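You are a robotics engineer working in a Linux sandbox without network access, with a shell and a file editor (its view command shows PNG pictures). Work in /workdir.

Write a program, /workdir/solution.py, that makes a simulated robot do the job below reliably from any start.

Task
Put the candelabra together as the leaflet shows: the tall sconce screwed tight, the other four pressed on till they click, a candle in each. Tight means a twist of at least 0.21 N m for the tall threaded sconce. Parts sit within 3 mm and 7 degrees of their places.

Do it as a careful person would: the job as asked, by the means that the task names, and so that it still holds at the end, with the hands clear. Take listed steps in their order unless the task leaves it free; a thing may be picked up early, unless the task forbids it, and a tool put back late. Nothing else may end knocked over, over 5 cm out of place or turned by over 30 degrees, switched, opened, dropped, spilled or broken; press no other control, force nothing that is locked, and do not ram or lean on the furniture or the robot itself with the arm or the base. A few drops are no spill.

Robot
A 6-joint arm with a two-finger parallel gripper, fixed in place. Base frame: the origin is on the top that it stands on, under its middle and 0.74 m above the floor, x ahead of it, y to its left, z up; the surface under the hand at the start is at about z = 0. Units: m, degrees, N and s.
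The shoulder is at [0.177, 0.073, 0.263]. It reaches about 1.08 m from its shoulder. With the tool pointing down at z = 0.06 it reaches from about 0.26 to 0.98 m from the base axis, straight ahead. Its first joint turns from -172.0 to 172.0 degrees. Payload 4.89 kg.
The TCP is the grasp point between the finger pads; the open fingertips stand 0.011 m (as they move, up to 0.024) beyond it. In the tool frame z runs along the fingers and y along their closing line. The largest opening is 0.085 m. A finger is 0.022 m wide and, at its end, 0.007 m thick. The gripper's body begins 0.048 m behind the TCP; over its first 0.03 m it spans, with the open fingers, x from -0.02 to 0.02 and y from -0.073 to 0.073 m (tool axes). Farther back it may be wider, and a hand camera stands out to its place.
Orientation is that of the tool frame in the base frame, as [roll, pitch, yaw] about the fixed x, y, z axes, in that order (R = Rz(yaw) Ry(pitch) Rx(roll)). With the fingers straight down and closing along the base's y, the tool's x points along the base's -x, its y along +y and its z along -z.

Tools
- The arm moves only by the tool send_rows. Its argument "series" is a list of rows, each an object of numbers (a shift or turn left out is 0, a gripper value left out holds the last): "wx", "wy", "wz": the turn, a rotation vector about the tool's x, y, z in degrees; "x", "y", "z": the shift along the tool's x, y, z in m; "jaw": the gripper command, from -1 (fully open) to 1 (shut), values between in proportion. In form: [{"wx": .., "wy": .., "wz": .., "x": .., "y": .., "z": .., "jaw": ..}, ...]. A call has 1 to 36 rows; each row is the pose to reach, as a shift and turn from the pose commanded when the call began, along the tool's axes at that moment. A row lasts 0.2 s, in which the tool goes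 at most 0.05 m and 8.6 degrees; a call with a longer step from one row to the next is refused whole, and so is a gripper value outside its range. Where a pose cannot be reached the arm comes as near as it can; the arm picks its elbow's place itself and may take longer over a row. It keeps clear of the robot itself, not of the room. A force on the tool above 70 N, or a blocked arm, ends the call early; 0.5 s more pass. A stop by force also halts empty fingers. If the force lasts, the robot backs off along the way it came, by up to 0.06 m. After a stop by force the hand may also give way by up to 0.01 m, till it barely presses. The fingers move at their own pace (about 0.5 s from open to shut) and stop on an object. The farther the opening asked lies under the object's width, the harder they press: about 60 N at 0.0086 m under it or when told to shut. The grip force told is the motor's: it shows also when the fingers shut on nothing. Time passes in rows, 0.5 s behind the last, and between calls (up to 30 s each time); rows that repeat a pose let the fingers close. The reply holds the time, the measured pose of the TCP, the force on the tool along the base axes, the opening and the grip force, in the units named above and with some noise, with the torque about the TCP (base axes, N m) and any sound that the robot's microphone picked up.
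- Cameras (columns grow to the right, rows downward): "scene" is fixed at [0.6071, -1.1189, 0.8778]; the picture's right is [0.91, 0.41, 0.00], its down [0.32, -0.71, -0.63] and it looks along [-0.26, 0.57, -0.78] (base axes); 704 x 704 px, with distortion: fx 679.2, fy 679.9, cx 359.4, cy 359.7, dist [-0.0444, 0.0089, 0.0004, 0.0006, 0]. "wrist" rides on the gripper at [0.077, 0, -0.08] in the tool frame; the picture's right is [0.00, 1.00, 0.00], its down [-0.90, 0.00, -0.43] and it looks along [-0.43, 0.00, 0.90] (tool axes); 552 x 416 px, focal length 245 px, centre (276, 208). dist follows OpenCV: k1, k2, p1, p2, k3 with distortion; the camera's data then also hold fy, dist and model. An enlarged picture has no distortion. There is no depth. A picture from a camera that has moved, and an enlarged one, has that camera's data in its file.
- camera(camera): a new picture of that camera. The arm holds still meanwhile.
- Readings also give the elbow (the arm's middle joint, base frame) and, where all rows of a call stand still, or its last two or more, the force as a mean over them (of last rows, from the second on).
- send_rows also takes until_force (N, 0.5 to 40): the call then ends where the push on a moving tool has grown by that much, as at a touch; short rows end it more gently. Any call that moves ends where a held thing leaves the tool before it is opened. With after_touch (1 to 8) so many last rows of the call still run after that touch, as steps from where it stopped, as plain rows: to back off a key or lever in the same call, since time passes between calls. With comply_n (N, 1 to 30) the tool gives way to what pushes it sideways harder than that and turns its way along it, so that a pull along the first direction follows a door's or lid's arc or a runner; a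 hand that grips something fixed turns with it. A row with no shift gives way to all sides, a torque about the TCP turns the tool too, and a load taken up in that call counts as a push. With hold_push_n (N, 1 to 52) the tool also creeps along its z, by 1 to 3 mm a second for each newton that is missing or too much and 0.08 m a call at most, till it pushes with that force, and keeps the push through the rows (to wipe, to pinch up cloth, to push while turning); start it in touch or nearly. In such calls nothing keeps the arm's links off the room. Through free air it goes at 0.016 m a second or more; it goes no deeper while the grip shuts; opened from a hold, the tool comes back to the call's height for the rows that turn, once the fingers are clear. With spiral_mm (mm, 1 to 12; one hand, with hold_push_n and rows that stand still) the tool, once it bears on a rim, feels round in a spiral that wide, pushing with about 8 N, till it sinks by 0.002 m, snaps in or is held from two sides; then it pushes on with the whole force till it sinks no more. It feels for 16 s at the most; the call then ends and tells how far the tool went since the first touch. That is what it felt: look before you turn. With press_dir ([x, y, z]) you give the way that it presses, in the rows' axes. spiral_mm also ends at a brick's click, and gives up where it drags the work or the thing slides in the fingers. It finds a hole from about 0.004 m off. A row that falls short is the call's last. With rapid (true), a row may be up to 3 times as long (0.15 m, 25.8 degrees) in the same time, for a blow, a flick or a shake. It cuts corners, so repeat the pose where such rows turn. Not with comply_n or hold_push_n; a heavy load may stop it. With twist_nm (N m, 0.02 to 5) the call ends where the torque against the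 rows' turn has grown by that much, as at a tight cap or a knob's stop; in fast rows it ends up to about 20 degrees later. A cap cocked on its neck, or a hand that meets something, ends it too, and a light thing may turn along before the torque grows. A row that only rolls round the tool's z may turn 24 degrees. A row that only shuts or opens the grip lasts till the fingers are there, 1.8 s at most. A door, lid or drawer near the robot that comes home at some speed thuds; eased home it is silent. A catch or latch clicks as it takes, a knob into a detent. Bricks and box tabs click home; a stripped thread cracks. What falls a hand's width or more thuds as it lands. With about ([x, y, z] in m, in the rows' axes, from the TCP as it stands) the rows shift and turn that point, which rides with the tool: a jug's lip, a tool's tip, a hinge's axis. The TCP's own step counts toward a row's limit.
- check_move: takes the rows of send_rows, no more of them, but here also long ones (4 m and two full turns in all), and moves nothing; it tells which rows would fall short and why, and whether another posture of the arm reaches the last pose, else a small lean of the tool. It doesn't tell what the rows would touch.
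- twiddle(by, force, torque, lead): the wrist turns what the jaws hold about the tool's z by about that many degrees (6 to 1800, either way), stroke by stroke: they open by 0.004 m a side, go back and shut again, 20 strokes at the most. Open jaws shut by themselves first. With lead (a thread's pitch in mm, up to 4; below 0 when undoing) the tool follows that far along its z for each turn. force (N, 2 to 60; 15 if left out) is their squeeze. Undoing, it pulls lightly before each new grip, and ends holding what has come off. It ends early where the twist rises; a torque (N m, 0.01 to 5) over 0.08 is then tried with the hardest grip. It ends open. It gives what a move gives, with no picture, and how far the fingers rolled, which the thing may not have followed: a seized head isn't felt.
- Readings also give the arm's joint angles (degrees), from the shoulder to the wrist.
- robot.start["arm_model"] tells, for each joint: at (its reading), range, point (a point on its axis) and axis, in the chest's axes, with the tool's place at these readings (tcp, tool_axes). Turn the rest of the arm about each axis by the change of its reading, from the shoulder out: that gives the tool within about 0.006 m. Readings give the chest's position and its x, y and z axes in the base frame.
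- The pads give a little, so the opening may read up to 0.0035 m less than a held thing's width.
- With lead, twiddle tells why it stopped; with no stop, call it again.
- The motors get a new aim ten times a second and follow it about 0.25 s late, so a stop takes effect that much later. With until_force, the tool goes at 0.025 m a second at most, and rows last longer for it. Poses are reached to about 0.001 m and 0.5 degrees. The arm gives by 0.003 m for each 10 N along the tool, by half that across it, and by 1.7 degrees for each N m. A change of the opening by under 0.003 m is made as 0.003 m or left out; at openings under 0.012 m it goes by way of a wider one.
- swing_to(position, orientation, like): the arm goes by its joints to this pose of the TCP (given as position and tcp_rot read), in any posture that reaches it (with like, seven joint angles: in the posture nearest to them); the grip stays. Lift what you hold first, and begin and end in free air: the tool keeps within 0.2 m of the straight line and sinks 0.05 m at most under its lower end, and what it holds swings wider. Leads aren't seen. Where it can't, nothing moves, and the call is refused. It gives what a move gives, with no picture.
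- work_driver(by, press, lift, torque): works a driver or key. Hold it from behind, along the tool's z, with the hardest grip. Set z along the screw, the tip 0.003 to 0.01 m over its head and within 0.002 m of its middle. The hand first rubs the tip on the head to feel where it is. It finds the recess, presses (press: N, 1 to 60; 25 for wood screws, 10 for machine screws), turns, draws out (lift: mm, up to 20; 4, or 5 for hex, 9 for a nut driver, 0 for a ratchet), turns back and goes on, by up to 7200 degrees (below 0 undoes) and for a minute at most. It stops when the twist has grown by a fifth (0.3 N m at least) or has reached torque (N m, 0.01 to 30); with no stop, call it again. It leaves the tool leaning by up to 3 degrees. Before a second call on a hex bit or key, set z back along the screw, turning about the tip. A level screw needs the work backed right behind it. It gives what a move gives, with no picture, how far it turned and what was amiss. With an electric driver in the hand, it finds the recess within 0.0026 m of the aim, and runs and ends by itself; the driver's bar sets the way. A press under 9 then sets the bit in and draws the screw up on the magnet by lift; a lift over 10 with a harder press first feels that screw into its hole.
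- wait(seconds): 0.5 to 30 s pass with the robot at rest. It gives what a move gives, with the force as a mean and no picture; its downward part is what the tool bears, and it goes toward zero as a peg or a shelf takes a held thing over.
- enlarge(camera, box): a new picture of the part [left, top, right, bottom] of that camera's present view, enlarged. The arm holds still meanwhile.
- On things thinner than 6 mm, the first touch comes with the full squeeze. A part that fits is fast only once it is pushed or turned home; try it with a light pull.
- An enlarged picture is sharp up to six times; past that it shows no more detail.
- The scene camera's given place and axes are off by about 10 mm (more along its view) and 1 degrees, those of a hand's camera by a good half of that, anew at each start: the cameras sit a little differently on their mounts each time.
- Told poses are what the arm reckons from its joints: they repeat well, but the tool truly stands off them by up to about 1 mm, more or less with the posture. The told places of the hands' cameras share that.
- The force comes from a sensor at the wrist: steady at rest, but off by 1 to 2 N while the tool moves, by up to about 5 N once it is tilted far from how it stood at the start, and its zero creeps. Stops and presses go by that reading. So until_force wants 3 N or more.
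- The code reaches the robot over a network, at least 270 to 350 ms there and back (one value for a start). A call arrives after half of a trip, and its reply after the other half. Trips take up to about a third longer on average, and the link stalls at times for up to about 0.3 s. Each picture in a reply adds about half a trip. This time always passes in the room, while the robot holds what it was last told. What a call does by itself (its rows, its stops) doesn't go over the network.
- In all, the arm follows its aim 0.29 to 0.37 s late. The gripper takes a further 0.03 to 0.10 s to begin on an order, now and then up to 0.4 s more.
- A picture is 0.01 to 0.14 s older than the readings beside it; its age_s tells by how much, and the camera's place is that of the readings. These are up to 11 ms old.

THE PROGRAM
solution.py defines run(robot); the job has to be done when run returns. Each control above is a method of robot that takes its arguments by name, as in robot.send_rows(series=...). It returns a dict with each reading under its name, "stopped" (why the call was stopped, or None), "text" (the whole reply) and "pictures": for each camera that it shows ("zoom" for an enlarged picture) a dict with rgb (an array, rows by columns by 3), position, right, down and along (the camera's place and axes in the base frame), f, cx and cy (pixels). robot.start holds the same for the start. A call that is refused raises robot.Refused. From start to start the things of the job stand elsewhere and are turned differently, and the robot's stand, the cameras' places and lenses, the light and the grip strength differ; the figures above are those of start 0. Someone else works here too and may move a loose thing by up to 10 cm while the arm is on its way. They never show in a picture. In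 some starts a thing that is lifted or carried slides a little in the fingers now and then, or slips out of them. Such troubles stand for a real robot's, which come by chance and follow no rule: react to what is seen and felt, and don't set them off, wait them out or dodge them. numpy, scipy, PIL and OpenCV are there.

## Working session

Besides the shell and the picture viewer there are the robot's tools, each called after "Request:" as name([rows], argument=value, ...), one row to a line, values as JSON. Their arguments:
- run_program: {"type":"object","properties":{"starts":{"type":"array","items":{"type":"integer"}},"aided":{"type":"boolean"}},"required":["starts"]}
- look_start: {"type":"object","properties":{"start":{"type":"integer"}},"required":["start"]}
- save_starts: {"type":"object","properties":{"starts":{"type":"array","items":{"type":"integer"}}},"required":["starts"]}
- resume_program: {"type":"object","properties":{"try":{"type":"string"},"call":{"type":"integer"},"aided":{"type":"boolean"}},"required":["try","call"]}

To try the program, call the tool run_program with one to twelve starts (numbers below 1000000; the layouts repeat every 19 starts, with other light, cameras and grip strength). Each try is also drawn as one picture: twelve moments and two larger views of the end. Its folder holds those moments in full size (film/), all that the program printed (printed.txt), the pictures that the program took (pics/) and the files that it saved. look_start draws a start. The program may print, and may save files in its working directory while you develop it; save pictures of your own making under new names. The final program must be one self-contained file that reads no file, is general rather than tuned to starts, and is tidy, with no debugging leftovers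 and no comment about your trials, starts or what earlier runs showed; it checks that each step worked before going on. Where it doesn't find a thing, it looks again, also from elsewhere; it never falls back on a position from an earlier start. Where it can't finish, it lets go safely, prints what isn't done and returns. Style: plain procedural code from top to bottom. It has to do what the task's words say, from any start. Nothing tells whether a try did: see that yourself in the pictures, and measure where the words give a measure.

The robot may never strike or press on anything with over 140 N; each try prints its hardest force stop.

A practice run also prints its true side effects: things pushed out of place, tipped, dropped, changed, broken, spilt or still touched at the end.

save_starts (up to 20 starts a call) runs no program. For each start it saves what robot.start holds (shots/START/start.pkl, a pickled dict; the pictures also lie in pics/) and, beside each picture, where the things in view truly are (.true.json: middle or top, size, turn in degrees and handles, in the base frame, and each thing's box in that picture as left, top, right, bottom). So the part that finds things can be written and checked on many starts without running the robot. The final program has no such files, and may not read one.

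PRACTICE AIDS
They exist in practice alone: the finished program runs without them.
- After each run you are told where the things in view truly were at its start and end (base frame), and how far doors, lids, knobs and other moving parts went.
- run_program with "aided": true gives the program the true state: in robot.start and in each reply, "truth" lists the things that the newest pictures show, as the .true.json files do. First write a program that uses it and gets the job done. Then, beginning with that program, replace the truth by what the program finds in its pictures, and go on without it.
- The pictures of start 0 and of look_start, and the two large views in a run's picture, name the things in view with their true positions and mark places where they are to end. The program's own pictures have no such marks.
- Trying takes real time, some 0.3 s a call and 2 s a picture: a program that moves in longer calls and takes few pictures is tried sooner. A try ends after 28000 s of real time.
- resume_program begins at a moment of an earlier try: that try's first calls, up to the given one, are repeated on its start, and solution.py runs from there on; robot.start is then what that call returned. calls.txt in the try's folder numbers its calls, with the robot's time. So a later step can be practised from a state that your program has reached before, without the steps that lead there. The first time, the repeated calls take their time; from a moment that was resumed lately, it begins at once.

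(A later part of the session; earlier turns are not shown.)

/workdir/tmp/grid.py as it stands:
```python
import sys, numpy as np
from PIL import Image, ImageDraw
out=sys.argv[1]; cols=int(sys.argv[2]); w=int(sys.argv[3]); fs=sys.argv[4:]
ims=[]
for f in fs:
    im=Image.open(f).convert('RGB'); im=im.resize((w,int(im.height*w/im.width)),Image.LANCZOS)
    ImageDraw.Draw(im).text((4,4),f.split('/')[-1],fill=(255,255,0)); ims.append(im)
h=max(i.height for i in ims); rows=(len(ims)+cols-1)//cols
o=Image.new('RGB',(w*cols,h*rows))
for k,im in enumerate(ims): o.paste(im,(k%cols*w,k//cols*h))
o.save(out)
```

View /workdir/tmp/g.png

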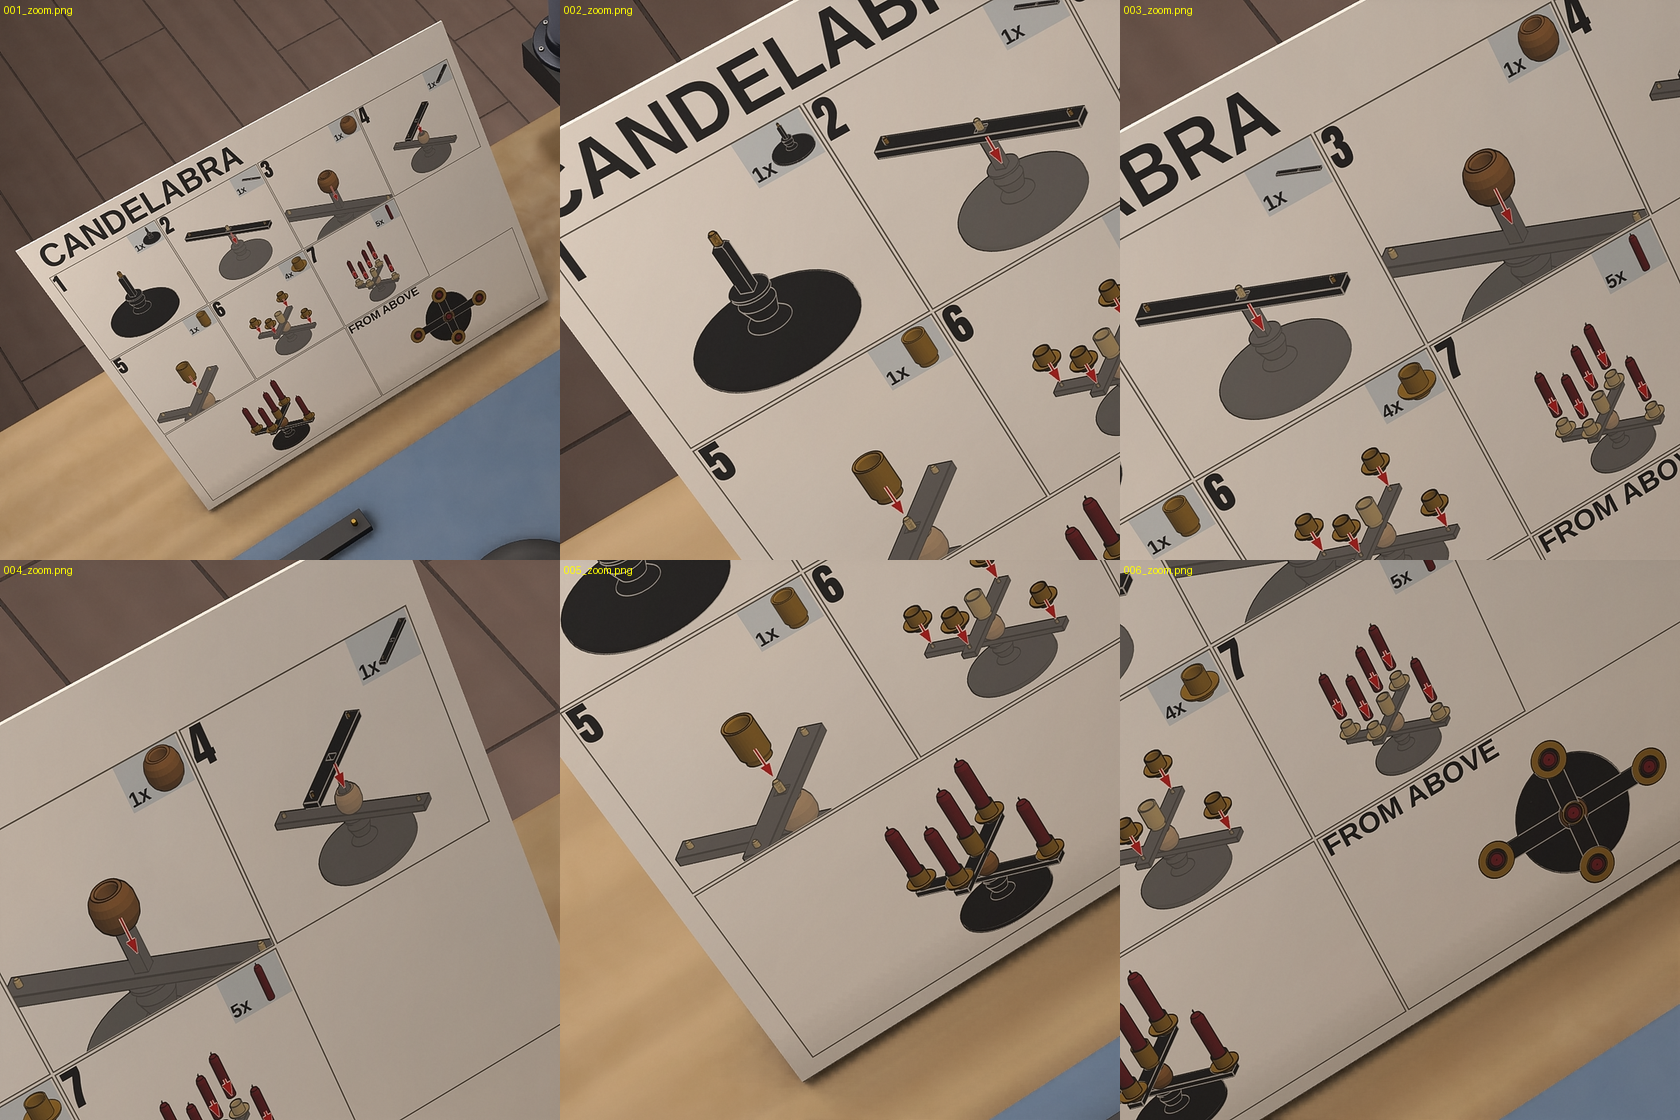

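View /workdir/tmp/g2.png

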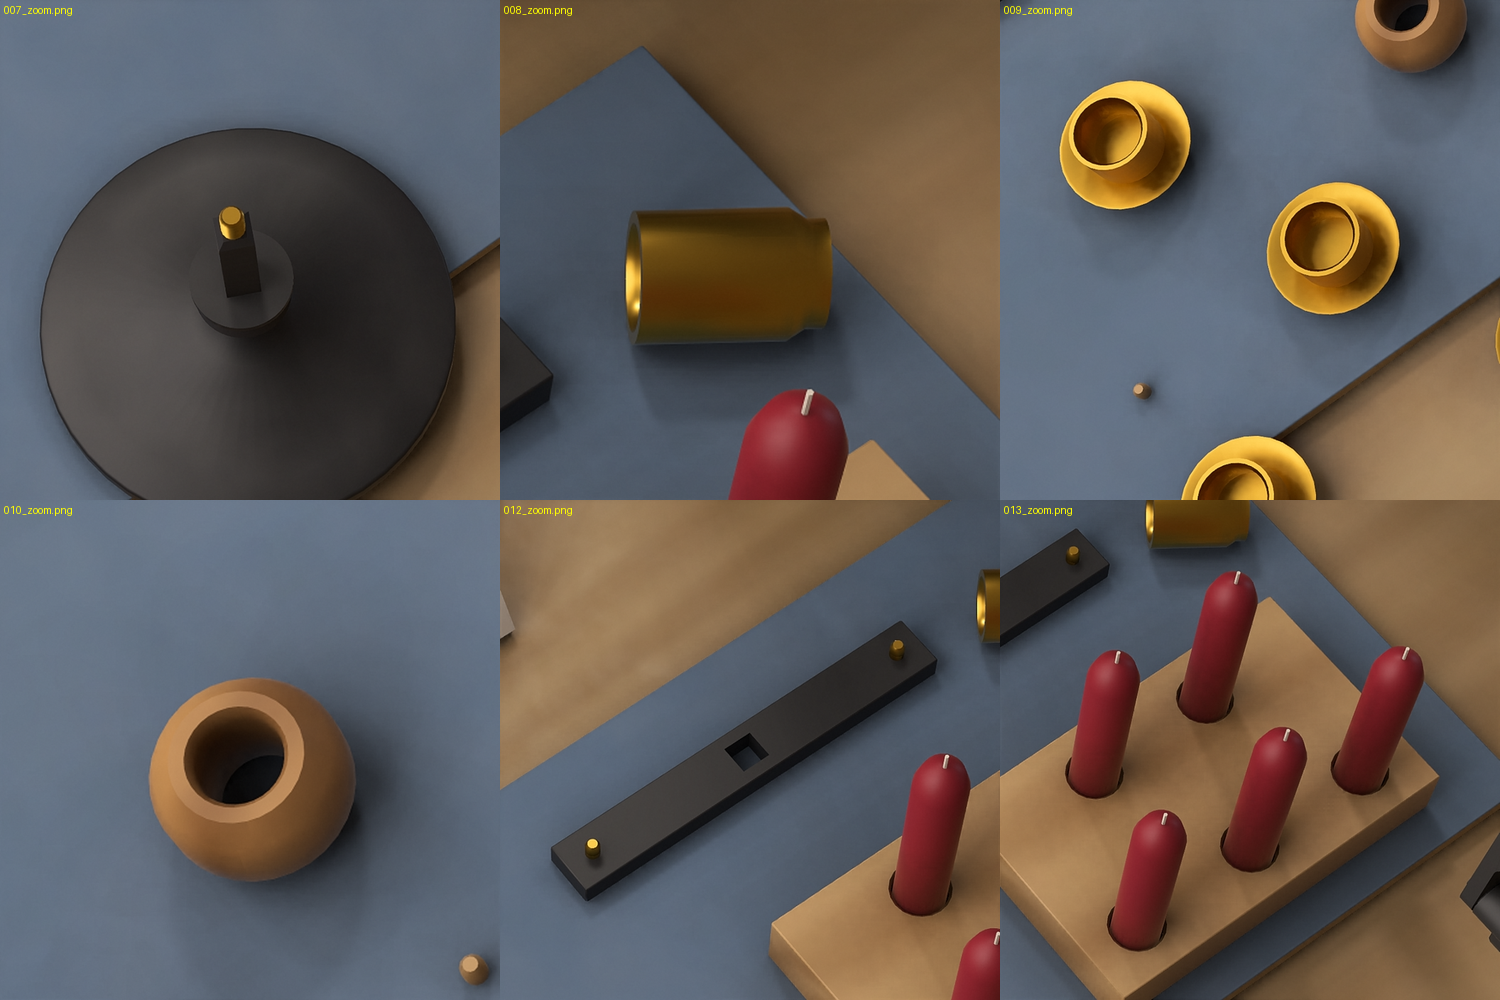

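```bash
cd /workdir; python3 - <<'E'
import pickle, numpy as np
from scipy.spatial.transform import Rotation as Ro
for i in range(19):
    s=pickle.load(open(f'shots/{i}/start.pkl','rb'))
    R=Ro.from_euler('xyz',s['tcp_rot'],degrees=True).as_matrix(); p=s['pictures']['wrist']
    print(i,np.round(R.T@(p['position']-s['position']),4),np.round(R.T@p['along'],4),np.round(R.T@p['right'],4),p['cx'],p['cy'],p['f'])
E
cat > solution.py <<'E'
import numpy as np, pickle, time
from scipy.spatial.transform import Rotation as Ro
S={}
def pose(r):
    return np.array(r['position']), Ro.from_euler('xyz',r['tcp_rot'],degrees=True).as_matrix()
def down(yaw,tilt=0):
    return (Ro.from_euler('z',yaw,degrees=True)*Ro.from_euler('y',180+tilt,degrees=True)).as_matrix()
def go(robot,p,R,jaw=None,**kw):
    p0,R0=pose(S['r'])
    d=R0.T@(np.array(p)-p0); w=Ro.from_matrix(R0.T@R).as_rotvec(degrees=True)
    n=int(max(np.linalg.norm(d)/0.04,np.linalg.norm(w)/8,0))+1
    rows=[]
    for k in range(1,n+1):
        a=k/n
        row=dict(x=d[0]*a,y=d[1]*a,z=d[2]*a,wx=w[0]*a,wy=w[1]*a,wz=w[2]*a)
        if jaw is not None: row['jaw']=jaw
        rows.append({k:float(v) for k,v in row.items()})
    t=time.time()
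    S['r']=r=robot.send_rows(series=rows,**kw)
    print('go',np.round(p,4),n,'real',round(time.time()-t,2),list(r['pictures']),r['text'].replace('\n',' | '))
    return r
def run(robot):
    S['r']=robot.start
    shots=[]
    def shot(cam,box=None):
        t=time.time()
        r=robot.camera(camera=cam) if box is None else robot.enlarge(camera=cam,box=box)
        print('shot',time.time()-t,r['text'].replace('\n',' | '),list(r))
        p=list(r['pictures'].values())[0]
        shots.append((p,{k:v for k,v in S['r'].items() if k!='pictures'}))
    go(robot,[0.5,-0.57,0.2],down(0))
    shot('wrist')
    r=robot.wait(seconds=1); print(r['text'])
    for yaw in [0,60,-60,120]:
        R=down(yaw)
        go(robot,np.array([0.393,-0.571,0.17]),R)
        shot('wrist')
        shot('wrist',[276-69,208-52,276+69,208+52])
    for t,z in [([0.305,-0.835],0.08),([0.327,-0.729],0.08),([0.215,-0.77],0.08)]:
        go(robot,np.array([t[0],t[1],0.17]),down(90))
        go(robot,np.array([t[0],t[1],z]),down(90))
        shot('wrist')
        shot('wrist',[276-69,208-52,276+69,208+52])
    go(robot,np.array([0.35,-0.7,0.2]),down(0))
    for j in [-0.5,0,0.3,0.6,1]:
        go(robot,np.array([0.35,-0.7,0.2]),down(0),jaw=j)
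        shot('wrist')
    shot('scene')
    pickle.dump(shots,open('shots_a.pkl','wb'))
E
```

```text
0 [ 0.0758  0.     -0.0795] [-0.4299 -0.0014  0.9028] [-1.2e-03  1.0e+00  9.0e-04] 276.0 208.0 244.6
1 [ 0.0778  0.0002 -0.0795] [-4.307e-01  1.000e-04  9.025e-01] [1.7e-03 1.0e+00 6.0e-04] 276.0 208.0 244.6
2 [ 0.0772 -0.0007 -0.0795] [-4.311e-01 -1.000e-04  9.023e-01] [9.e-04 1.e+00 6.e-04] 276.0 208.0 244.6
3 [ 0.0774  0.0007 -0.0793] [-4.292e-01 -7.000e-04  9.033e-01] [9.0e-04 1.0e+00 1.2e-03] 276.0 208.0 244.6
4 [ 0.0775  0.0012 -0.0797] [-4.291e-01 -8.000e-04  9.033e-01] [-1.4e-03  1.0e+00  3.0e-04] 276.0 208.0 244.6
5 [ 0.0771 -0.0011 -0.0795] [-0.4312 -0.001   0.9022] [-4.e-04  1.e+00  8.e-04] 276.0 208.0 244.6
6 [ 0.0763  0.0005 -0.0794] [-0.4312  0.0012  0.9022] [-9.0e-04  1.0e+00 -1.7e-03] 276.0 208.0 244.6
7 [ 0.076  -0.0005 -0.0798] [-4.292e-01  4.000e-04  9.032e-01] [-8.e-04  1.e+00 -7.e-04] 276.0 208.0 244.6
8 [ 0.0769 -0.0008 -0.0797] [-4.296e-01  6.000e-04  9.031e-01] [-0.0013  1.     -0.0012] 276.0 208.0 244.6
9 [ 0.0771  0.0011 -0.0796] [-4.307e-01 -6.000e-04  9.025e-01] [1.e-04 1.e+00 8.e-04] 276.0 208.0 244.6
10 [ 0.0775  0.0003 -0.0799] [-0.4306  0.0011  0.9026] [ 1.e-03  1.e+00 -7.e-04] 276.0 208.0 244.6
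11 [ 0.0782 -0.0002 -0.0796] [-0.4304 -0.0017  0.9027] [-7.0e-04  1.0e+00  1.5e-03] 276.0 208.0 244.6
12 [ 0.0764 -0.0003 -0.0797] [-4.305e-01 -1.000e-04  9.026e-01] [-8.e-04  1.e+00 -2.e-04] 276.0 208.0 244.6
13 [ 0.0765 -0.0006 -0.0795] [-4.304e-01 -7.000e-04  9.026e-01] [-1.3e-03  1.0e+00  1.0e-04] 276.0 208.0 244.6
14 [ 0.0764 -0.0008 -0.0795] [-0.4316 -0.0014  0.9022] [-4.0e-04  1.0e+00  1.4e-03] 276.0 208.0 244.6
15 [ 0.0772 -0.0005 -0.0794] [-0.4303 -0.0014  0.9027] [0.     1.     0.0016] 276.0 208.0 244.6
16 [ 0.0779 -0.0002 -0.0793] [-0.4295  0.0012  0.9032] [ 3.0e-04  1.0e+00 -1.2e-03] 276.0 208.0 244.6
17 [ 0.0763 -0.0008 -0.0797] [-4.312e-01  8.000e-04  9.023e-01] [ 4.e-04  1.e+00 -6.e-04] 276.0 208.0 244.6
18 [ 0.0772  0.0012 -0.0797] [-4.292e-01  2.000e-04  9.033e-01] [1.3e-03 1.0e+00 4.0e-04] 276.0 208.0 244.6
```

Request:
run_program(starts=[9])

```text
start 9: the program ran to its end; ended at 47 s after 39 calls; force stops 0; side effects: none; picture: runs/004_start9/film.png
truly, at the start (base frame, m): iron candelabra foot middle [0.393, -0.571, 0.069], turned -115.0 degrees; long cross arm middle [0.215, -0.77, 0.018], turned 90.0 degrees; short red candle middle [0.38, -0.335, 0.068], turned 90.0 degrees; short red candle middle [0.38, -0.275, 0.068], turned 90.0 degrees; short cross arm middle [0.22, -0.315, 0.018], turned 90.0 degrees; short red candle middle [0.38, -0.215, 0.068], turned 90.0 degrees; short red candle middle [0.315, -0.305, 0.068], turned 90.0 degrees; oak spacer bead middle [0.327, -0.729, 0.025], turned 11.0 degrees; short red candle middle [0.315, -0.245, 0.068], turned 90.0 degrees; drip sconce middle [0.305, -0.835, 0.026], turned 90.0 degrees; drip sconce middle [0.435, -0.865, 0.017], turned 141.0 degrees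; drip sconce middle [0.38, -0.795, 0.026], turned 90.0 degrees; drip sconce middle [0.451, -0.748, 0.017], turned 119.0 degrees; tall threaded sconce middle [0.237, -0.182, 0.024], turned 42.0 degrees
truly, at the end (base frame, m): iron candelabra foot middle [0.393, -0.571, 0.069], turned -115.0 degrees; long cross arm middle [0.215, -0.77, 0.018], turned 90.0 degrees; short red candle middle [0.38, -0.335, 0.068], turned 90.0 degrees; short red candle middle [0.38, -0.275, 0.068], turned 90.0 degrees; short cross arm middle [0.22, -0.315, 0.018], turned 90.0 degrees; short red candle middle [0.38, -0.215, 0.068], turned 90.0 degrees; short red candle middle [0.315, -0.305, 0.068], turned 90.0 degrees; oak spacer bead middle [0.327, -0.729, 0.025], turned 11.0 degrees; short red candle middle [0.315, -0.245, 0.068], turned 90.0 degrees; drip sconce middle [0.305, -0.835, 0.026], turned 90.0 degrees; drip sconce middle [0.435, -0.865, 0.017], turned 141.0 degrees; drip sconce middle [0.38, -0.795, 0.026], turned 90.0 degrees; drip sconce middle [0.451, -0.748, 0.017], turned 119.0 degrees; tall threaded sconce middle [0.237, -0.182, 0.024], turned 42.0 degrees; blue felt board middle [0.295, -0.55, 0.018], turned 90.0 degrees; candelabra leaflet middle [0.013, -0.56, 0.133], turned 90.0 degrees
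d as far as the arm can: row 1 (row 1: joint 6 at its end (1 is at the shoulder); short by 0.007 m and 8.0 degrees) | joints allow a turn about the tool's z of: [0.0, -350.0] | chest position: [0.0001, -0.0001, 0.2631] | chest axes: [[1.0, 0.0, 0.0], [0.0, 1.0, 0.0], [0.0, 0.0, 1.0]]
shot 0.7507495880126953 taken ['stopped', 'text', 'taken', 'pictures']
go [ 0.35 -0.7   0.2 ] 13 real 0.97 [] time_s: 41.1 | position: [0.2892, -0.7305, 0.1499] | tcp_rot: [-178.5, -0.2, -78.2] | ft_force: [0.5, -0.1, -0.6] | torque: [0.03, 0.06, 0.01] | width: 0.0299 | grasp_force: 0.1 | joint angles: [-83.2, 44.9, 0.0, 71.1, 116.1, 88.4, 175.1] | elbow: [0.1029, -0.2971, 0.5639] | out of reach, approached as far as the arm can: row 1 (row 1: joint 6 at its end (1 is at the shoulder); short by 0.007 m and 8.0 degrees) | joints allow a turn about the tool's z of: [0.0, -350.0] | chest position: [0.0001, -0.0001, 0.2631] | chest axes: [[1.0, 0.0, 0.0], [0.0, 1.0, 0.0], [0.0, 0.0, 1.0]]
shot 0.8036375045776367 taken ['stopped', 'text', 'taken', 'pictures']
go [ 0.35 -0.7   0.2 ] 13 real 1.35 [] time_s: 43.6 | position: [0.2882, -0.7301, 0.1511] | tcp_rot: [-178.5, -0.2, -78.7] | ft_force: [0.8, -0.1, -0.9] | torque: [0.03, 0.1, 0.01] | width: 0.0172 | grasp_force: 0.1 | joint angles: [-83.2, 44.8, 0.0, 71.3, 116.1, 88.4, 175.5] | elbow: [0.1021, -0.296, 0.5652] | out of reach, approached as far as the arm can: row 1 (row 1: joint 6 at its end (1 is at the shoulder); short by 0.007 m and 8.0 degrees) | joints allow a turn about the tool's z of: [0.0, -350.0] | chest position: [0.0001, -0.0001, 0.2631] | chest axes: [[1.0, 0.0, 0.0], [0.0, 1.0, 0.0], [0.0, 0.0, 1.0]]
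shot 1.2456564903259277 taken ['stopped', 'text', 'taken', 'pictures']
go [ 0.35 -0.7   0.2 ] 13 real 1.18 [] time_s: 45.4 | position: [0.2875, -0.7306, 0.151] | tcp_rot: [-178.5, -0.2, -78.7] | ft_force: [0.5, 0.1, -0.6] | torque: [0.0, 0.07, 0.01] | width: 0.0 | grasp_force: 35.0 | joint angles: [-83.3, 44.9, 0.0, 71.1, 116.0, 88.4, 175.5] | elbow: [0.102, -0.2971, 0.5642] | out of reach, approached as far as the arm can: row 1 (row 1: joint 6 at its end (1 is at the shoulder); short by 0.007 m and 8.0 degrees) | joints allow a turn about the tool's z of: [0.0, -350.0] | chest position: [0.0001, -0.0001, 0.2631] | chest axes: [[1.0, 0.0, 0.0], [0.0, 1.0, 0.0], [0.0, 0.0, 1.0]]
shot 0.8713357448577881 taken ['stopped', 'text', 'taken', 'pictures']
shot 1.414262056350708 taken ['stopped', 'text', 'taken', 'pictures']
```

```bash
cd /workdir; ls runs/004_start9 runs/004_start9/pics | tr '\n' ' '; grep -v '^shot' runs/004_start9/printed.txt | sed 's/| chest.*//; s/| elbow: [^|]*//' | cut -c1-420 | head -32
```

```text
runs/004_start9: calls.txt film film.png pics printed.txt shots_a.pkl solution.py  runs/004_start9/pics: 000_scene.json 000_scene.png 000_wrist.json 000_wrist.png 002_wrist.json 002_wrist.png 006_wrist.json 006_wrist.png 007_zoom.json 007_zoom.png 009_wrist.json 009_wrist.png 010_zoom.json 010_zoom.png 013_wrist.json 013_wrist.png 014_zoom.json 014_zoom.png 017_wrist.json 017_wrist.png 018_zoom.json 018_zoom.png 021_wrist.json 021_wrist.png 022_zoom.json 022_zoom.png 026_wrist.json 026_wrist.png 027_zoom.json 027_zoom.png 031_wrist.json 031_wrist.png 032_zoom.json 032_zoom.png 036_wrist.json 036_wrist.png 038_wrist.json 038_wrist.png 040_wrist.json 040_wrist.png 043_wrist.json 043_wrist.png 045_wrist.json 045_wrist.png 046_scene.json 046_scene.png go [ 0.5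  -0.57  0.2 ] 8 real 1.76 [] time_s: 2.5 | position: [0.5, -0.5702, 0.2003] | tcp_rot: [179.9, 0.1, -179.9] | ft_force: [-0.2, 0.3, 0.2] | torque: [-0.06, -0.03, 0.0] | width: 0.0853 | grasp_force: 0.1 | joint angles: [-63.1, 36.2, 0.0, 78.4, 114.6, 89.9, -63.2] | joints allow a turn about the tool's z of: [230.0, -110.0] 
time_s: 4.9
position: [0.5001, -0.57, 0.2002]
tcp_rot: [-179.9, 0.1, -179.9]
ft_force: [-0.5, 0.1, 0.3]
mean force: [-0.31, 0.26, 0.16]
torque: [-0.01, -0.07, 0.0]
width: 0.0853
grasp_force: 0.2
joint angles: [-63.1, 36.2, 0.0, 78.6, 114.8, 89.9, -63.2]
elbow: [0.1799, -0.221, 0.606]
chest position: [0.0001, -0.0001, 0.2631]
chest axes: [[1.0, 0.0, 0.0], [0.0, 1.0, 0.0], [0.0, 0.0, 1.0]]
go [ 0.393 -0.571  0.17 ] 3 real 0.99 [] time_s: 6.5 | position: [0.3929, -0.5706, 0.1706] | tcp_rot: [-179.9, 0.3, -179.9] | ft_force: [0.8, -0.1, -0.3] | torque: [0.03, 0.12, 0.0] | width: 0.0853 | grasp_force: 0.1 | joint angles: [-71.5, 30.9, 0.0, 92.4, 123.5, 89.8, -71.6] | joints allow a turn about the tool's z of: [240.0, -100.0] 
go [ 0.393 -0.571  0.17 ] 8 real 1.84 [] time_s: 10.2 | position: [0.3928, -0.5709, 0.1698] | tcp_rot: [179.8, -0.2, -120.0] | ft_force: [0.2, -0.2, 0.0] | torque: [0.04, 0.04, 0.0] | width: 0.0853 | grasp_force: 0.0 | joint angles: [-71.4, 31.1, 0.0, 92.1, 123.3, 90.3, -131.3] | joints allow a turn about the tool's z of: [300.0, -40.0] 
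go [ 0.393 -0.571  0.17 ] 15 real 2.7 [] time_s: 15.3 | position: [0.3929, -0.571, 0.1698] | tcp_rot: [-179.9, -0.1, 119.9] | ft_force: [0.2, -0.1, 0.2] | torque: [0.02, 0.02, -0.01] | width: 0.0853 | grasp_force: 0.0 | joint angles: [-71.4, 31.1, 0.0, 92.1, 123.2, 90.2, -11.3] | joints allow a turn about the tool's z of: [180.0, -160.0] 
go [ 0.393 -0.571  0.17 ] 23 real 3.82 [] time_s: 22.1 | position: [0.3932, -0.5712, 0.1699] | tcp_rot: [-179.8, 0.0, -60.2] | ft_force: [0.2, -0.1, 0.1] | torque: [0.03, 0.02, 0.0] | width: 0.0853 | grasp_force: 0.1 | joint angles: [-71.5, 31.1, 0.0, 92.2, 123.3, 89.8, 168.7] | joints allow a turn about the tool's z of: [0.0, -340.0] 
go [ 0.305 -0.835  0.17 ] 7 real 1.34 [] time_s: 24.9 | position: [0.3501, -0.6937, 0.1702] | tcp_rot: [-179.5, 0.0, -73.0] | ft_force: [0.5, 0.4, 0.0] | torque: [-0.06, 0.07, 0.0] | width: 0.0853 | grasp_force: 0.1 | joint angles: [-77.7, 42.1, 0.0, 73.0, 115.0, 89.5, 175.3] | out of reach, approached as far as the arm can: row 4 (row 4: joint 6 at its end (1 is at the shoulder); short by 0.029 m and 4.0 degrees) | 
go [ 0.305 -0.835  0.08 ] 5 real 0.89 [] time_s: 26.2 | position: [0.3463, -0.7036, 0.1643] | tcp_rot: [-179.5, 0.0, -73.5] | ft_force: [0.0, 0.6, -0.1] | torque: [-0.08, 0.0, -0.01] | width: 0.0853 | grasp_force: 0.2 | joint angles: [-78.2, 43.4, 0.0, 71.5, 114.9, 89.5, 175.3] | out of reach, approached as far as the arm can: row 1 (row 1: joint 6 at its end (1 is at the shoulder); short by 0.023 m and 3.0 degrees) 
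go [ 0.327 -0.729  0.17 ] 3 real 1.41 [] time_s: 28.5 | position: [0.344, -0.7046, 0.1643] | tcp_rot: [-179.5, 0.0, -73.5] | ft_force: [0.3, 0.0, -0.1] | torque: [0.0, 0.04, -0.01] | width: 0.0853 | grasp_force: 0.0 | joint angles: [-78.4, 43.4, 0.0, 71.5, 115.0, 89.5, 175.2] | out of reach, approached as far as the arm can: row 1 (row 1: joint 6 at its end (1 is at the shoulder); short by 0.009 m and 5.0 degrees) | 
go [ 0.327 -0.729  0.08 ] 3 real 0.84 [] time_s: 29.7 | position: [0.3429, -0.7061, 0.1614] | tcp_rot: [-179.5, 0.0, -74.0] | ft_force: [0.0, -0.1, 0.0] | torque: [0.03, 0.0, 0.0] | width: 0.0853 | grasp_force: 0.0 | joint angles: [-78.5, 43.7, 0.0, 71.4, 115.2, 89.5, 175.5] | out of reach, approached as far as the arm can: row 1 (row 1: joint 6 at its end (1 is at the shoulder); short by 0.026 m and 5.0 degrees) | j
go [ 0.215 -0.77   0.17 ] 4 real 1.13 [] time_s: 32.2 | position: [0.3088, -0.7227, 0.1632] | tcp_rot: [-179.1, -0.1, -76.7] | ft_force: [0.5, 0.1, -0.3] | torque: [0.0, 0.06, 0.01] | width: 0.0853 | grasp_force: 0.1 | joint angles: [-81.4, 44.0, 0.0, 70.7, 114.7, 89.1, 175.3] | out of reach, approached as far as the arm can: row 2 (row 2: joint 6 at its end (1 is at the shoulder); short by 0.034 m and 5.0 degrees) |
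go [ 0.215 -0.77   0.08 ] 4 real 1.41 [] time_s: 33.4 | position: [0.2911, -0.7308, 0.1496] | tcp_rot: [-179.1, -0.1, -78.2] | ft_force: [0.1, -0.1, -0.1] | torque: [0.03, 0.02, 0.0] | width: 0.0853 | grasp_force: 0.1 | joint angles: [-82.8, 45.2, 0.0, 70.8, 116.0, 89.1, 175.4] | out of reach, approached as far as the arm can: row 1 (row 1: joint 6 at its end (1 is at the shoulder); short by 0.01 m and 2.0 degrees) |
go [ 0.35 -0.7   0.2 ] 13 real 1.04 [] time_s: 35.7 | position: [0.2902, -0.7302, 0.1493] | tcp_rot: [-179.2, -0.1, -78.2] | ft_force: [0.4, 0.1, -0.2] | torque: [0.0, 0.04, 0.0] | width: 0.0853 | grasp_force: 0.0 | joint angles: [-82.9, 45.0, 0.0, 71.0, 116.1, 89.1, 175.4] | out of reach, approached as far as the arm can: row 1 (row 1: joint 6 at its end (1 is at the shoulder); short by 0.007 m and 8.0 degrees) | jo
go [ 0.35 -0.7   0.2 ] 13 real 1.35 [] time_s: 37.6 | position: [0.2902, -0.7303, 0.1494] | tcp_rot: [-178.8, 0.2, -78.2] | ft_force: [0.4, -0.3, -0.2] | torque: [0.06, 0.05, 0.01] | width: 0.064 | grasp_force: 0.0 | joint angles: [-83.0, 45.2, 0.0, 70.6, 115.5, 88.8, 175.3] | out of reach, approached as far as the arm can: row 1 (row 1: joint 6 at its end (1 is at the shoulder); short by 0.007 m and 8.0 degrees) | j
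go [ 0.35 -0.7   0.2 ] 13 real 1.0 [] time_s: 39.4 | position: [0.289, -0.7305, 0.1501] | tcp_rot: [-178.4, -0.2, -78.2] | ft_force: [0.7, -0.2, -0.5] | torque: [0.04, 0.09, 0.01] | width: 0.0421 | grasp_force: 0.2 | joint angles: [-83.2, 44.9, 0.0, 71.1, 116.1, 88.4, 175.1] | out of reach, approached as far as the arm can: row 1 (row 1: joint 6 at its end (1 is at the shoulder); short by 0.007 m and 8.0 degrees) | j
go [ 0.35 -0.7   0.2 ] 13 real 0.97 [] time_s: 41.1 | position: [0.2892, -0.7305, 0.1499] | tcp_rot: [-178.5, -0.2, -78.2] | ft_force: [0.5, -0.1, -0.6] | torque: [0.03, 0.06, 0.01] | width: 0.0299 | grasp_force: 0.1 | joint angles: [-83.2, 44.9, 0.0, 71.1, 116.1, 88.4, 175.1] | out of reach, approached as far as the arm can: row 1 (row 1: joint 6 at its end (1 is at the shoulder); short by 0.007 m and 8.0 degrees) |
go [ 0.35 -0.7   0.2 ] 13 real 1.35 [] time_s: 43.6 | position: [0.2882, -0.7301, 0.1511] | tcp_rot: [-178.5, -0.2, -78.7] | ft_force: [0.8, -0.1, -0.9] | torque: [0.03, 0.1, 0.01] | width: 0.0172 | grasp_force: 0.1 | joint angles: [-83.2, 44.8, 0.0, 71.3, 116.1, 88.4, 175.5] | out of reach, approached as far as the arm can: row 1 (row 1: joint 6 at its end (1 is at the shoulder); short by 0.007 m and 8.0 degrees) | 
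go [ 0.35 -0.7   0.2 ] 13 real 1.18 [] time_s: 45.4 | position: [0.2875, -0.7306, 0.151] | tcp_rot: [-178.5, -0.2, -78.7] | ft_force: [0.5, 0.1, -0.6] | torque: [0.0, 0.07, 0.01] | width: 0.0 | grasp_force: 35.0 | joint angles: [-83.3, 44.9, 0.0, 71.1, 116.0, 88.4, 175.5] | out of reach, approached as far as the arm can: row 1 (row 1: joint 6 at its end (1 is at the shoulder); short by 0.007 m and 8.0 degrees) | join
```

```bash
cd /workdir; P=runs/004_start9/pics; python3 tmp/grid.py tmp/g.png 3 552 $P/{002_wrist,006_wrist,007_zoom,009_wrist,010_zoom,014_zoom,036_wrist,040_wrist,045_wrist}.png; python3 - <<'E'
import pickle, numpy as np
from scipy.spatial.transform import Rotation as Ro
for p,s in pickle.load(open('/workdir/runs/004_start9/shots_a.pkl','rb'))[:12]:
    R=Ro.from_euler('xyz',s['tcp_rot'],degrees=True).as_matrix()
    print(np.round(R.T@(p['position']-s['position']),4),np.round(R.T@p['along'],4),np.round(R.T@p['right'],4),p['position'],p['along'],p['f'],p['cx'],p['cy'],p['rgb'].shape)
print(list(s))
E
```

```text
[ 0.0771  0.0014 -0.0794] [-0.4306 -0.0022  0.9026] [-0.      1.      0.0024] [ 0.4228 -0.5691  0.2796] [ 4.322e-01  1.000e-04 -9.018e-01] 244.6 276.0 208.0 (416, 552, 3)
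[ 0.0769  0.001  -0.0798] [-0.4277  0.      0.904 ] [1.e-04 1.e+00 1.e-04] [ 0.3156 -0.5696  0.25  ] [ 4.324e-01 -8.000e-04 -9.017e-01] 244.6 276.0 208.0 (416, 552, 3)
[ 0.0769  0.001  -0.0798] [-4.273e-01  3.000e-04  9.042e-01] [ 3.e-04  1.e+00 -1.e-04] [ 0.3156 -0.5696  0.25  ] [ 4.320e-01 -5.000e-04 -9.019e-01] 978.5 276.0 208.0 (416, 552, 3)
[ 0.0762  0.0007 -0.0792] [-0.4305 -0.0011  0.9026] [-1.e-03  1.e+00  8.e-04] [ 0.3545 -0.6364  0.2493] [ 0.2119  0.3711 -0.9041] 244.6 276.0 208.0 (416, 552, 3)
[ 0.0762  0.0007 -0.0792] [-0.4306 -0.0014  0.9026] [-1.6000e-03  1.0001e+00  8.0000e-04] [ 0.3545 -0.6364  0.2493] [ 0.2122  0.3711 -0.9041] 978.5 276.0 208.0 (416, 552, 3)
[ 0.0778  0.0004 -0.0795] [-4.310e-01  3.000e-04  9.024e-01] [1.3e-03 1.0e+00 5.0e-04] [ 0.3547 -0.5034  0.2494] [ 0.2129 -0.3729 -0.9031] 244.6 276.0 208.0 (416, 552, 3)
[ 0.0778  0.0004 -0.0795] [-4.310e-01  5.000e-04  9.023e-01] [1.8e-03 1.0e+00 4.0e-04] [ 0.3547 -0.5034  0.2494] [ 0.2131 -0.3728 -0.9031] 978.5 276.0 208.0 (416, 552, 3)
[ 0.0759 -0.0006 -0.0795] [-0.4293  0.001   0.9031] [ 6.e-04  1.e+00 -9.e-04] [ 0.4312 -0.6369  0.2494] [-0.2115  0.3736 -0.9031] 244.6 276.0 208.0 (416, 552, 3)
[ 0.0759 -0.0006 -0.0794] [-0.4294  0.0013  0.9031] [ 1.2e-03  1.0e+00 -9.0e-04] [ 0.4312 -0.6369  0.2493] [-0.2118  0.3735 -0.9031] 978.5 276.0 208.0 (416, 552, 3)
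[ 0.0759  0.0003 -0.0795] [-0.4295 -0.      0.903 ] [4.e-04 1.e+00 3.e-04] [ 0.3669 -0.7767  0.2438] [-0.1144  0.4141 -0.903 ] 244.6 276.0 208.0 (416, 552, 3)
[ 0.076   0.0002 -0.0796] [-4.295e-01  1.000e-04  9.031e-01] [4.e-04 1.e+00 3.e-04] [ 0.367  -0.7767  0.2439] [-0.1145  0.414  -0.9031] 978.5 276.0 208.0 (416, 552, 3)
[ 0.0762  0.     -0.0795] [-4.296e-01  5.000e-04  9.030e-01] [ 6.e-04  1.e+00 -2.e-04] [ 0.3632 -0.7795  0.2409] [-0.1113  0.415  -0.903 ] 244.6 276.0 208.0 (416, 552, 3)
['stopped', 'text', 'time_s', 'position', 'tcp_rot', 'ft_force', 'torque', 'width', 'grasp_force', 'joint angles', 'elbow', 'out of reach, approached as far as the arm can', "joints allow a turn about the tool's z of", 'chest position', 'chest axes']
```

View /workdir/tmp/g.png

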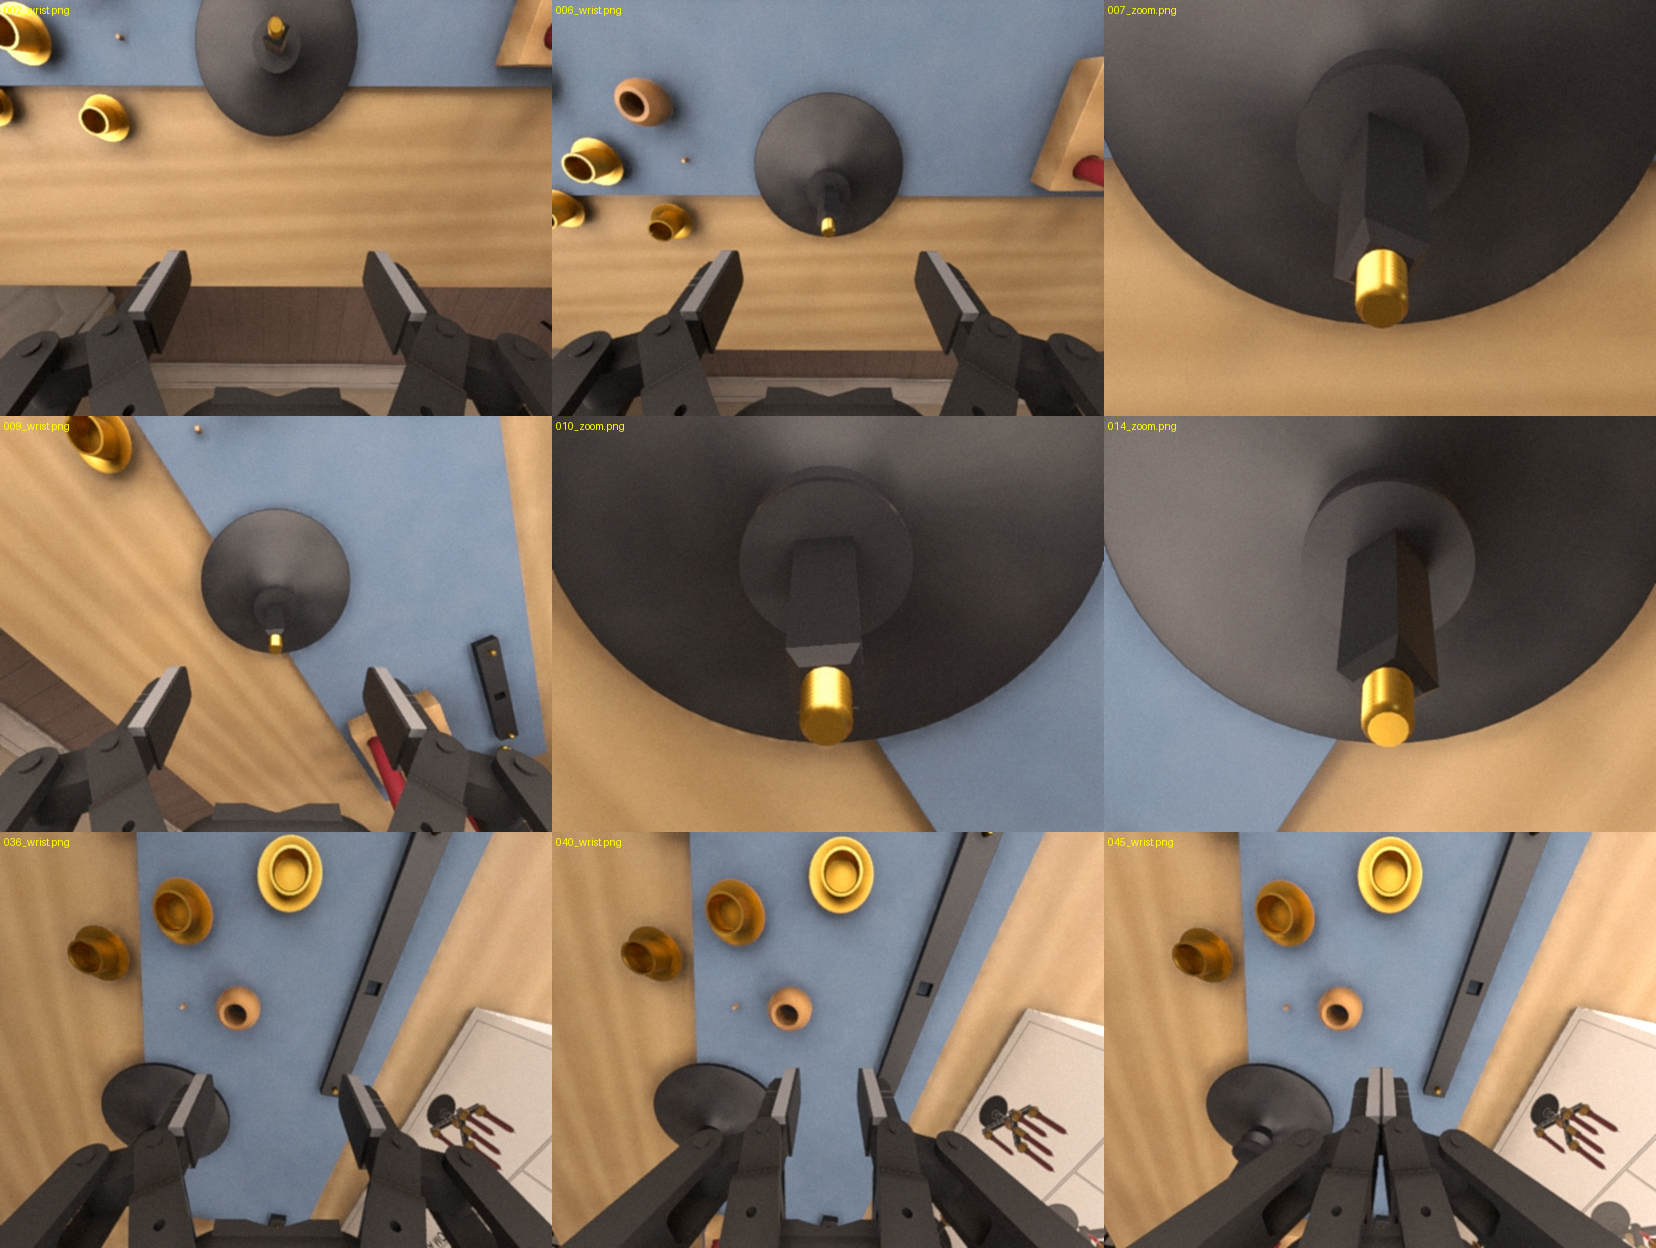

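```bash
cd /workdir; cat > tmp/core0.py <<'E'
import numpy as np, pickle, time
from scipy.spatial.transform import Rotation as Ro
S={}
EZ=np.array([0,0,1.])
def pose(r):
    return np.array(r['position']), Ro.from_euler('xyz',r['tcp_rot'],degrees=True).as_matrix()
def Rz(a): return Ro.from_euler('z',a,degrees=True).as_matrix()
def down(yaw,tilt=0):
    return (Ro.from_euler('z',yaw,degrees=True)*Ro.from_euler('y',180+tilt,degrees=True)).as_matrix()
def ik(p,R):
    W=p-0.242*R[:,2]-np.array([0.06,0,0.263])
    j1=np.arctan2(W[1],W[0])-np.arcsin(0.1333/np.hypot(W[0],W[1]))
    n=np.array([-np.sin(j1),np.cos(j1),0]); a=np.cross(n,R[:,2]); a/=np.linalg.norm(a)
    c=W+0.1*a-0.1333*n
    j6=np.degrees(np.arctan2(np.cross(a,R[:,0])@R[:,2],a@R[:,0]))
    return np.linalg.norm(c),j6
def brief(r):
    t=r['text'].split('\n')
    return ' | '.join(x for x in t if not x.startswith(('chest','elbow','joint')))
def send(robot,rows,**kw):
    S['r']=r=robot.send_rows(series=[{k:float(v) for k,v in row.items()} for row in rows],**kw)
    return r
def go(robot,p,R,jaw=None,step=0.04,quiet=True,**kw):
    p=np.array(p,float)
    p0,R0=pose(S['r'])
    best=None
    w=Ro.from_matrix(R@R0.T).as_quat(); psi0=np.degrees(2*np.arctan2(w[2],w[3])); psi0=(psi0+180)%360-180
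    for psi in [psi0,psi0-360*np.sign(psi0)]:
        w=Ro.from_matrix(R0.T@Rz(-psi)@R).as_rotvec()
        n=int(max(np.linalg.norm(p-p0)/step,(abs(psi)+np.degrees(np.linalg.norm(w)))/8))+1
        path=[(p0+(p-p0)*a,Rz(psi*a)@R0@Ro.from_rotvec(w*a).as_matrix()) for a in np.arange(0,n+1)/n]
        j=np.array([ik(*q)[1] for q in path])
        if np.abs(np.diff(j)).max()<90 and np.abs(j[1:]).max()<174: break
    else: print('NO PATH',p,j.round())
    if ik(p,R)[0]>0.815: print('FAR',p,ik(p,R))
    for k in range(0,n,20):
        pb,Rb=path[k]; rows=[]
        for q,Q in path[k+1:k+21]:
            d=Rb.T@(q-pb); w=Ro.from_matrix(Rb.T@Q).as_rotvec(degrees=True)
            rows.append(dict(x=d[0],y=d[1],z=d[2],wx=w[0],wy=w[1],wz=w[2]))
            if jaw is not None: rows[-1]['jaw']=jaw
        if not kw: rows.append(rows[-1])
        r=send(robot,rows,**kw)
    if not quiet or r['stopped'] or 'reach' in r['text']: print('go',np.round(p,4),brief(r))
    return r
def grip(robot,width):
    r=send(robot,[dict(jaw=np.clip(1-2*width/0.085,-1,1))]); print('grip',width,brief(r)); return r
SHOTS=[]
def shot(robot,cam,box=None,tag=''):
    r=robot.camera(camera=cam) if box is None else robot.enlarge(camera=cam,box=[int(round(b)) for b in box])
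    p=list(r['pictures'].values())[0]
    p['tag']=tag; p['cam']=cam; p['reading']={k:v for k,v in S['r'].items() if k not in('pictures','truth')}
    SHOTS.append(p); return p
CAM=np.array([0.077,0,-0.0795]); CR=np.array([[0,-0.9027,-0.4302],[1,0,0],[0,-0.4302,0.9027]])
def zoom(robot,P,rad,tag=''):
    p,R=pose(S['r']); c=(R@CR).T@(np.array(P)-p-R@CAM)
    u,v=276+244.6*c[0]/c[2],208+244.6*c[1]/c[2]; h=max(244.6*rad/c[2],34.7); w=h*552/416
    u=np.clip(u,w,552-w); v=np.clip(v,h,416-h)
    return shot(robot,'wrist',[u-w,v-h,u+w,v+h],tag)
def zoom_scene(robot,P,rad,tag=''):
    s=robot.start['pictures']['scene']; d=np.array(P)-s['position']; z=d@s['along']
    u,v=s['cx']+s['f']*(d@s['right'])/z,s['cy']+s['f']*(d@s['down'])/z; h=max(s['f']*rad/z,58.7)
    u=np.clip(u,h,704-h); v=np.clip(v,h,704-h)
    return shot(robot,'scene',[u-h,v-h,u+h,v+h],tag)
def save(name): pickle.dump(SHOTS,open(name,'wb'))
E
cat > tmp/e1.py <<'E'
def run(robot):
    S['r']=robot.start
    def view(name,P,rad,p,R):
        go(robot,[*pose(S['r'])[0][:2],0.19],pose(S['r'])[1])
        go(robot,[p[0],p[1],max(p[2],0.19)],R); go(robot,p,R); S['r']=robot.wait(seconds=0.5)
        zoom(robot,P,rad,name)
    T={'foot':([0.393,-0.571,0.07],0.1,0.16),'sc':([0.451,-0.748,0.017],0.035,0.07),'bead':([0.327,-0.729,0.025],0.03,0.08),'arm':([0.22,-0.315,0.015],0.06,0.12),'tall':([0.237,-0.182,0.024],0.035,0.17),'candle':([0.38,-0.335,0.08],0.06,0.16)}
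    for n,(P,rad,z) in T.items():
        for yaw in ([0,-100,-200] if n!='arm' else [0,180]):
            R=down(yaw); view(n,P,rad,np.array([P[0],P[1],z])-0.02*R[:,0],R)
            if n=='foot': zoom(robot,[P[0],P[1],0.1],0.04,n)
        R=down(yaw); view(n,P,rad,np.array([P[0],P[1],z+0.02])-0.075*R[:,0],R)
    # low side views, camera on the lower side
    for n,P,rad,yaw,d,z in [('foot',[0.393,-0.571,0.07],0.08,180,0.14,0.06),('foot',[0.393,-0.571,0.1],0.04,180,0.07,0.1),('sc',[0.451,-0.748,0.017],0.035,-90,0.06,0.05),('candle',[0.38,-0.335,0.08],0.06,180,0.08,0.07)]:
        R=down(yaw,-28)
        h=-Rz(yaw)[:,0]
        view(n,P,rad,np.array([P[0],P[1],z])+d*h,R)
        shot(robot,'scene',tag='robot')
    go(robot,[*pose(S['r'])[0][:2],0.2],pose(S['r'])[1])
    save('s1.pkl')
E
python3 - <<'E'
import sys; sys.path.insert(0,'/workdir/tmp')
from core0 import *
print(down(0,-28).round(2), down(180,-28).round(2))
print(ik(np.array([0.4732,-0.4133,0.2765]),down(0)))
for y in [0,-100,-200,180]: print(y,ik(np.array([0.393,-0.571,0.16]),down(y)),ik(np.array([0.237,-0.182,0.16]),down(y)))
E
cat tmp/core0.py tmp/e1.py > solution.py
```

```text
[[-0.88  0.    0.47]
 [ 0.    1.    0.  ]
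 [-0.47  0.   -0.88]] [[ 0.88 -0.   -0.47]
 [-0.   -1.    0.  ]
 [-0.47  0.   -0.88]]
(np.float64(0.5340962059372316), np.float64(-58.19145807909515))
0 (np.float64(0.5647980207737695), np.float64(-71.38397127814045)) (np.float64(0.1810858858959502), np.float64(-77.47019353635754))
-100 (np.float64(0.5647980207737695), np.float64(28.61602872185955)) (np.float64(0.1810858858959502), np.float64(22.529806463642462))
-200 (np.float64(0.5647980207737696), np.float64(128.61602872185955)) (np.float64(0.1810858858959502), np.float64(122.52980646364247))
180 (np.float64(0.5647980207737696), np.float64(108.61602872185956)) (np.float64(0.1810858858959502), np.float64(102.52980646364247))
```

Request:
run_program(starts=[9])

```text
start 9: the program ran to its end; ended at 253 s after 149 calls; force stops 0; side effects: none; picture: runs/005_start9/film.png
truly, at the start (base frame, m): iron candelabra foot middle [0.393, -0.571, 0.069], turned -115.0 degrees; long cross arm middle [0.215, -0.77, 0.018], turned 90.0 degrees; short red candle middle [0.38, -0.335, 0.068], turned 90.0 degrees; short red candle middle [0.38, -0.275, 0.068], turned 90.0 degrees; short cross arm middle [0.22, -0.315, 0.018], turned 90.0 degrees; short red candle middle [0.38, -0.215, 0.068], turned 90.0 degrees; short red candle middle [0.315, -0.305, 0.068], turned 90.0 degrees; oak spacer bead middle [0.327, -0.729, 0.025], turned 11.0 degrees; short red candle middle [0.315, -0.245, 0.068], turned 90.0 degrees; drip sconce middle [0.305, -0.835, 0.026], turned 90.0 degrees; drip sconce middle [0.435, -0.865, 0.017], turned 141.0 degrees; drip sconce middle [0.38, -0.795, 0.026], turned 90.0 degrees; drip sconce middle [0.451, -0.748, 0.017], turned 119.0 degrees; tall threaded sconce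 middle [0.237, -0.182, 0.024], turned 42.0 degrees
truly, at the end (base frame, m): iron candelabra foot middle [0.393, -0.571, 0.069], turned -115.0 degrees; long cross arm middle [0.215, -0.77, 0.018], turned 90.0 degrees; short red candle middle [0.38, -0.335, 0.068], turned 90.0 degrees; short red candle middle [0.38, -0.275, 0.068], turned 90.0 degrees; short cross arm middle [0.22, -0.315, 0.018], turned 90.0 degrees; short red candle middle [0.38, -0.215, 0.068], turned 90.0 degrees; short red candle middle [0.315, -0.305, 0.068], turned 90.0 degrees; oak spacer bead middle [0.327, -0.729, 0.025], turned 11.0 degrees; short red candle middle [0.315, -0.245, 0.068], turned 90.0 degrees; drip sconce middle [0.305, -0.835, 0.026], turned 90.0 degrees; drip sconce middle [0.435, -0.865, 0.017], turned 141.0 degrees; drip sconce middle [0.38, -0.795, 0.026], turned 90.0 degrees; drip sconce middle [0.451, -0.748, 0.017], turned 119.0 degrees; tall threaded sconce middle [0.237, -0.182, 0.024], turned 42.0 degrees; blue felt board middle [0.295, -0.55, 0.018], turned 90.0 degrees
go [ 0.1665 -0.1563  0.19  ] time_s: 175.7 | position: [0.1893, -0.1646, 0.1895] | tcp_rot: [179.8, 0.1, -19.7] | ft_force: [-0.2, 0.1, -0.2] | torque: [-0.01, -0.03, 0.0] | width: 0.0853 | grasp_force: 0.0 | out of reach, approached as far as the arm can: row 2 (row 2: the arm would meet the robot's body; short by 0.024 m and 0.0 degrees)
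go [ 0.1665 -0.1563  0.19  ] time_s: 176.9 | position: [0.1894, -0.1646, 0.1895] | tcp_rot: [179.8, 0.1, -19.7] | ft_force: [-0.3, 0.1, -0.3] | torque: [-0.02, -0.03, 0.0] | width: 0.0853 | grasp_force: 0.0 | out of reach, approached as far as the arm can: row 1 (row 1: the arm would meet the robot's body; short by 0.024 m and 0.0 degrees)
```

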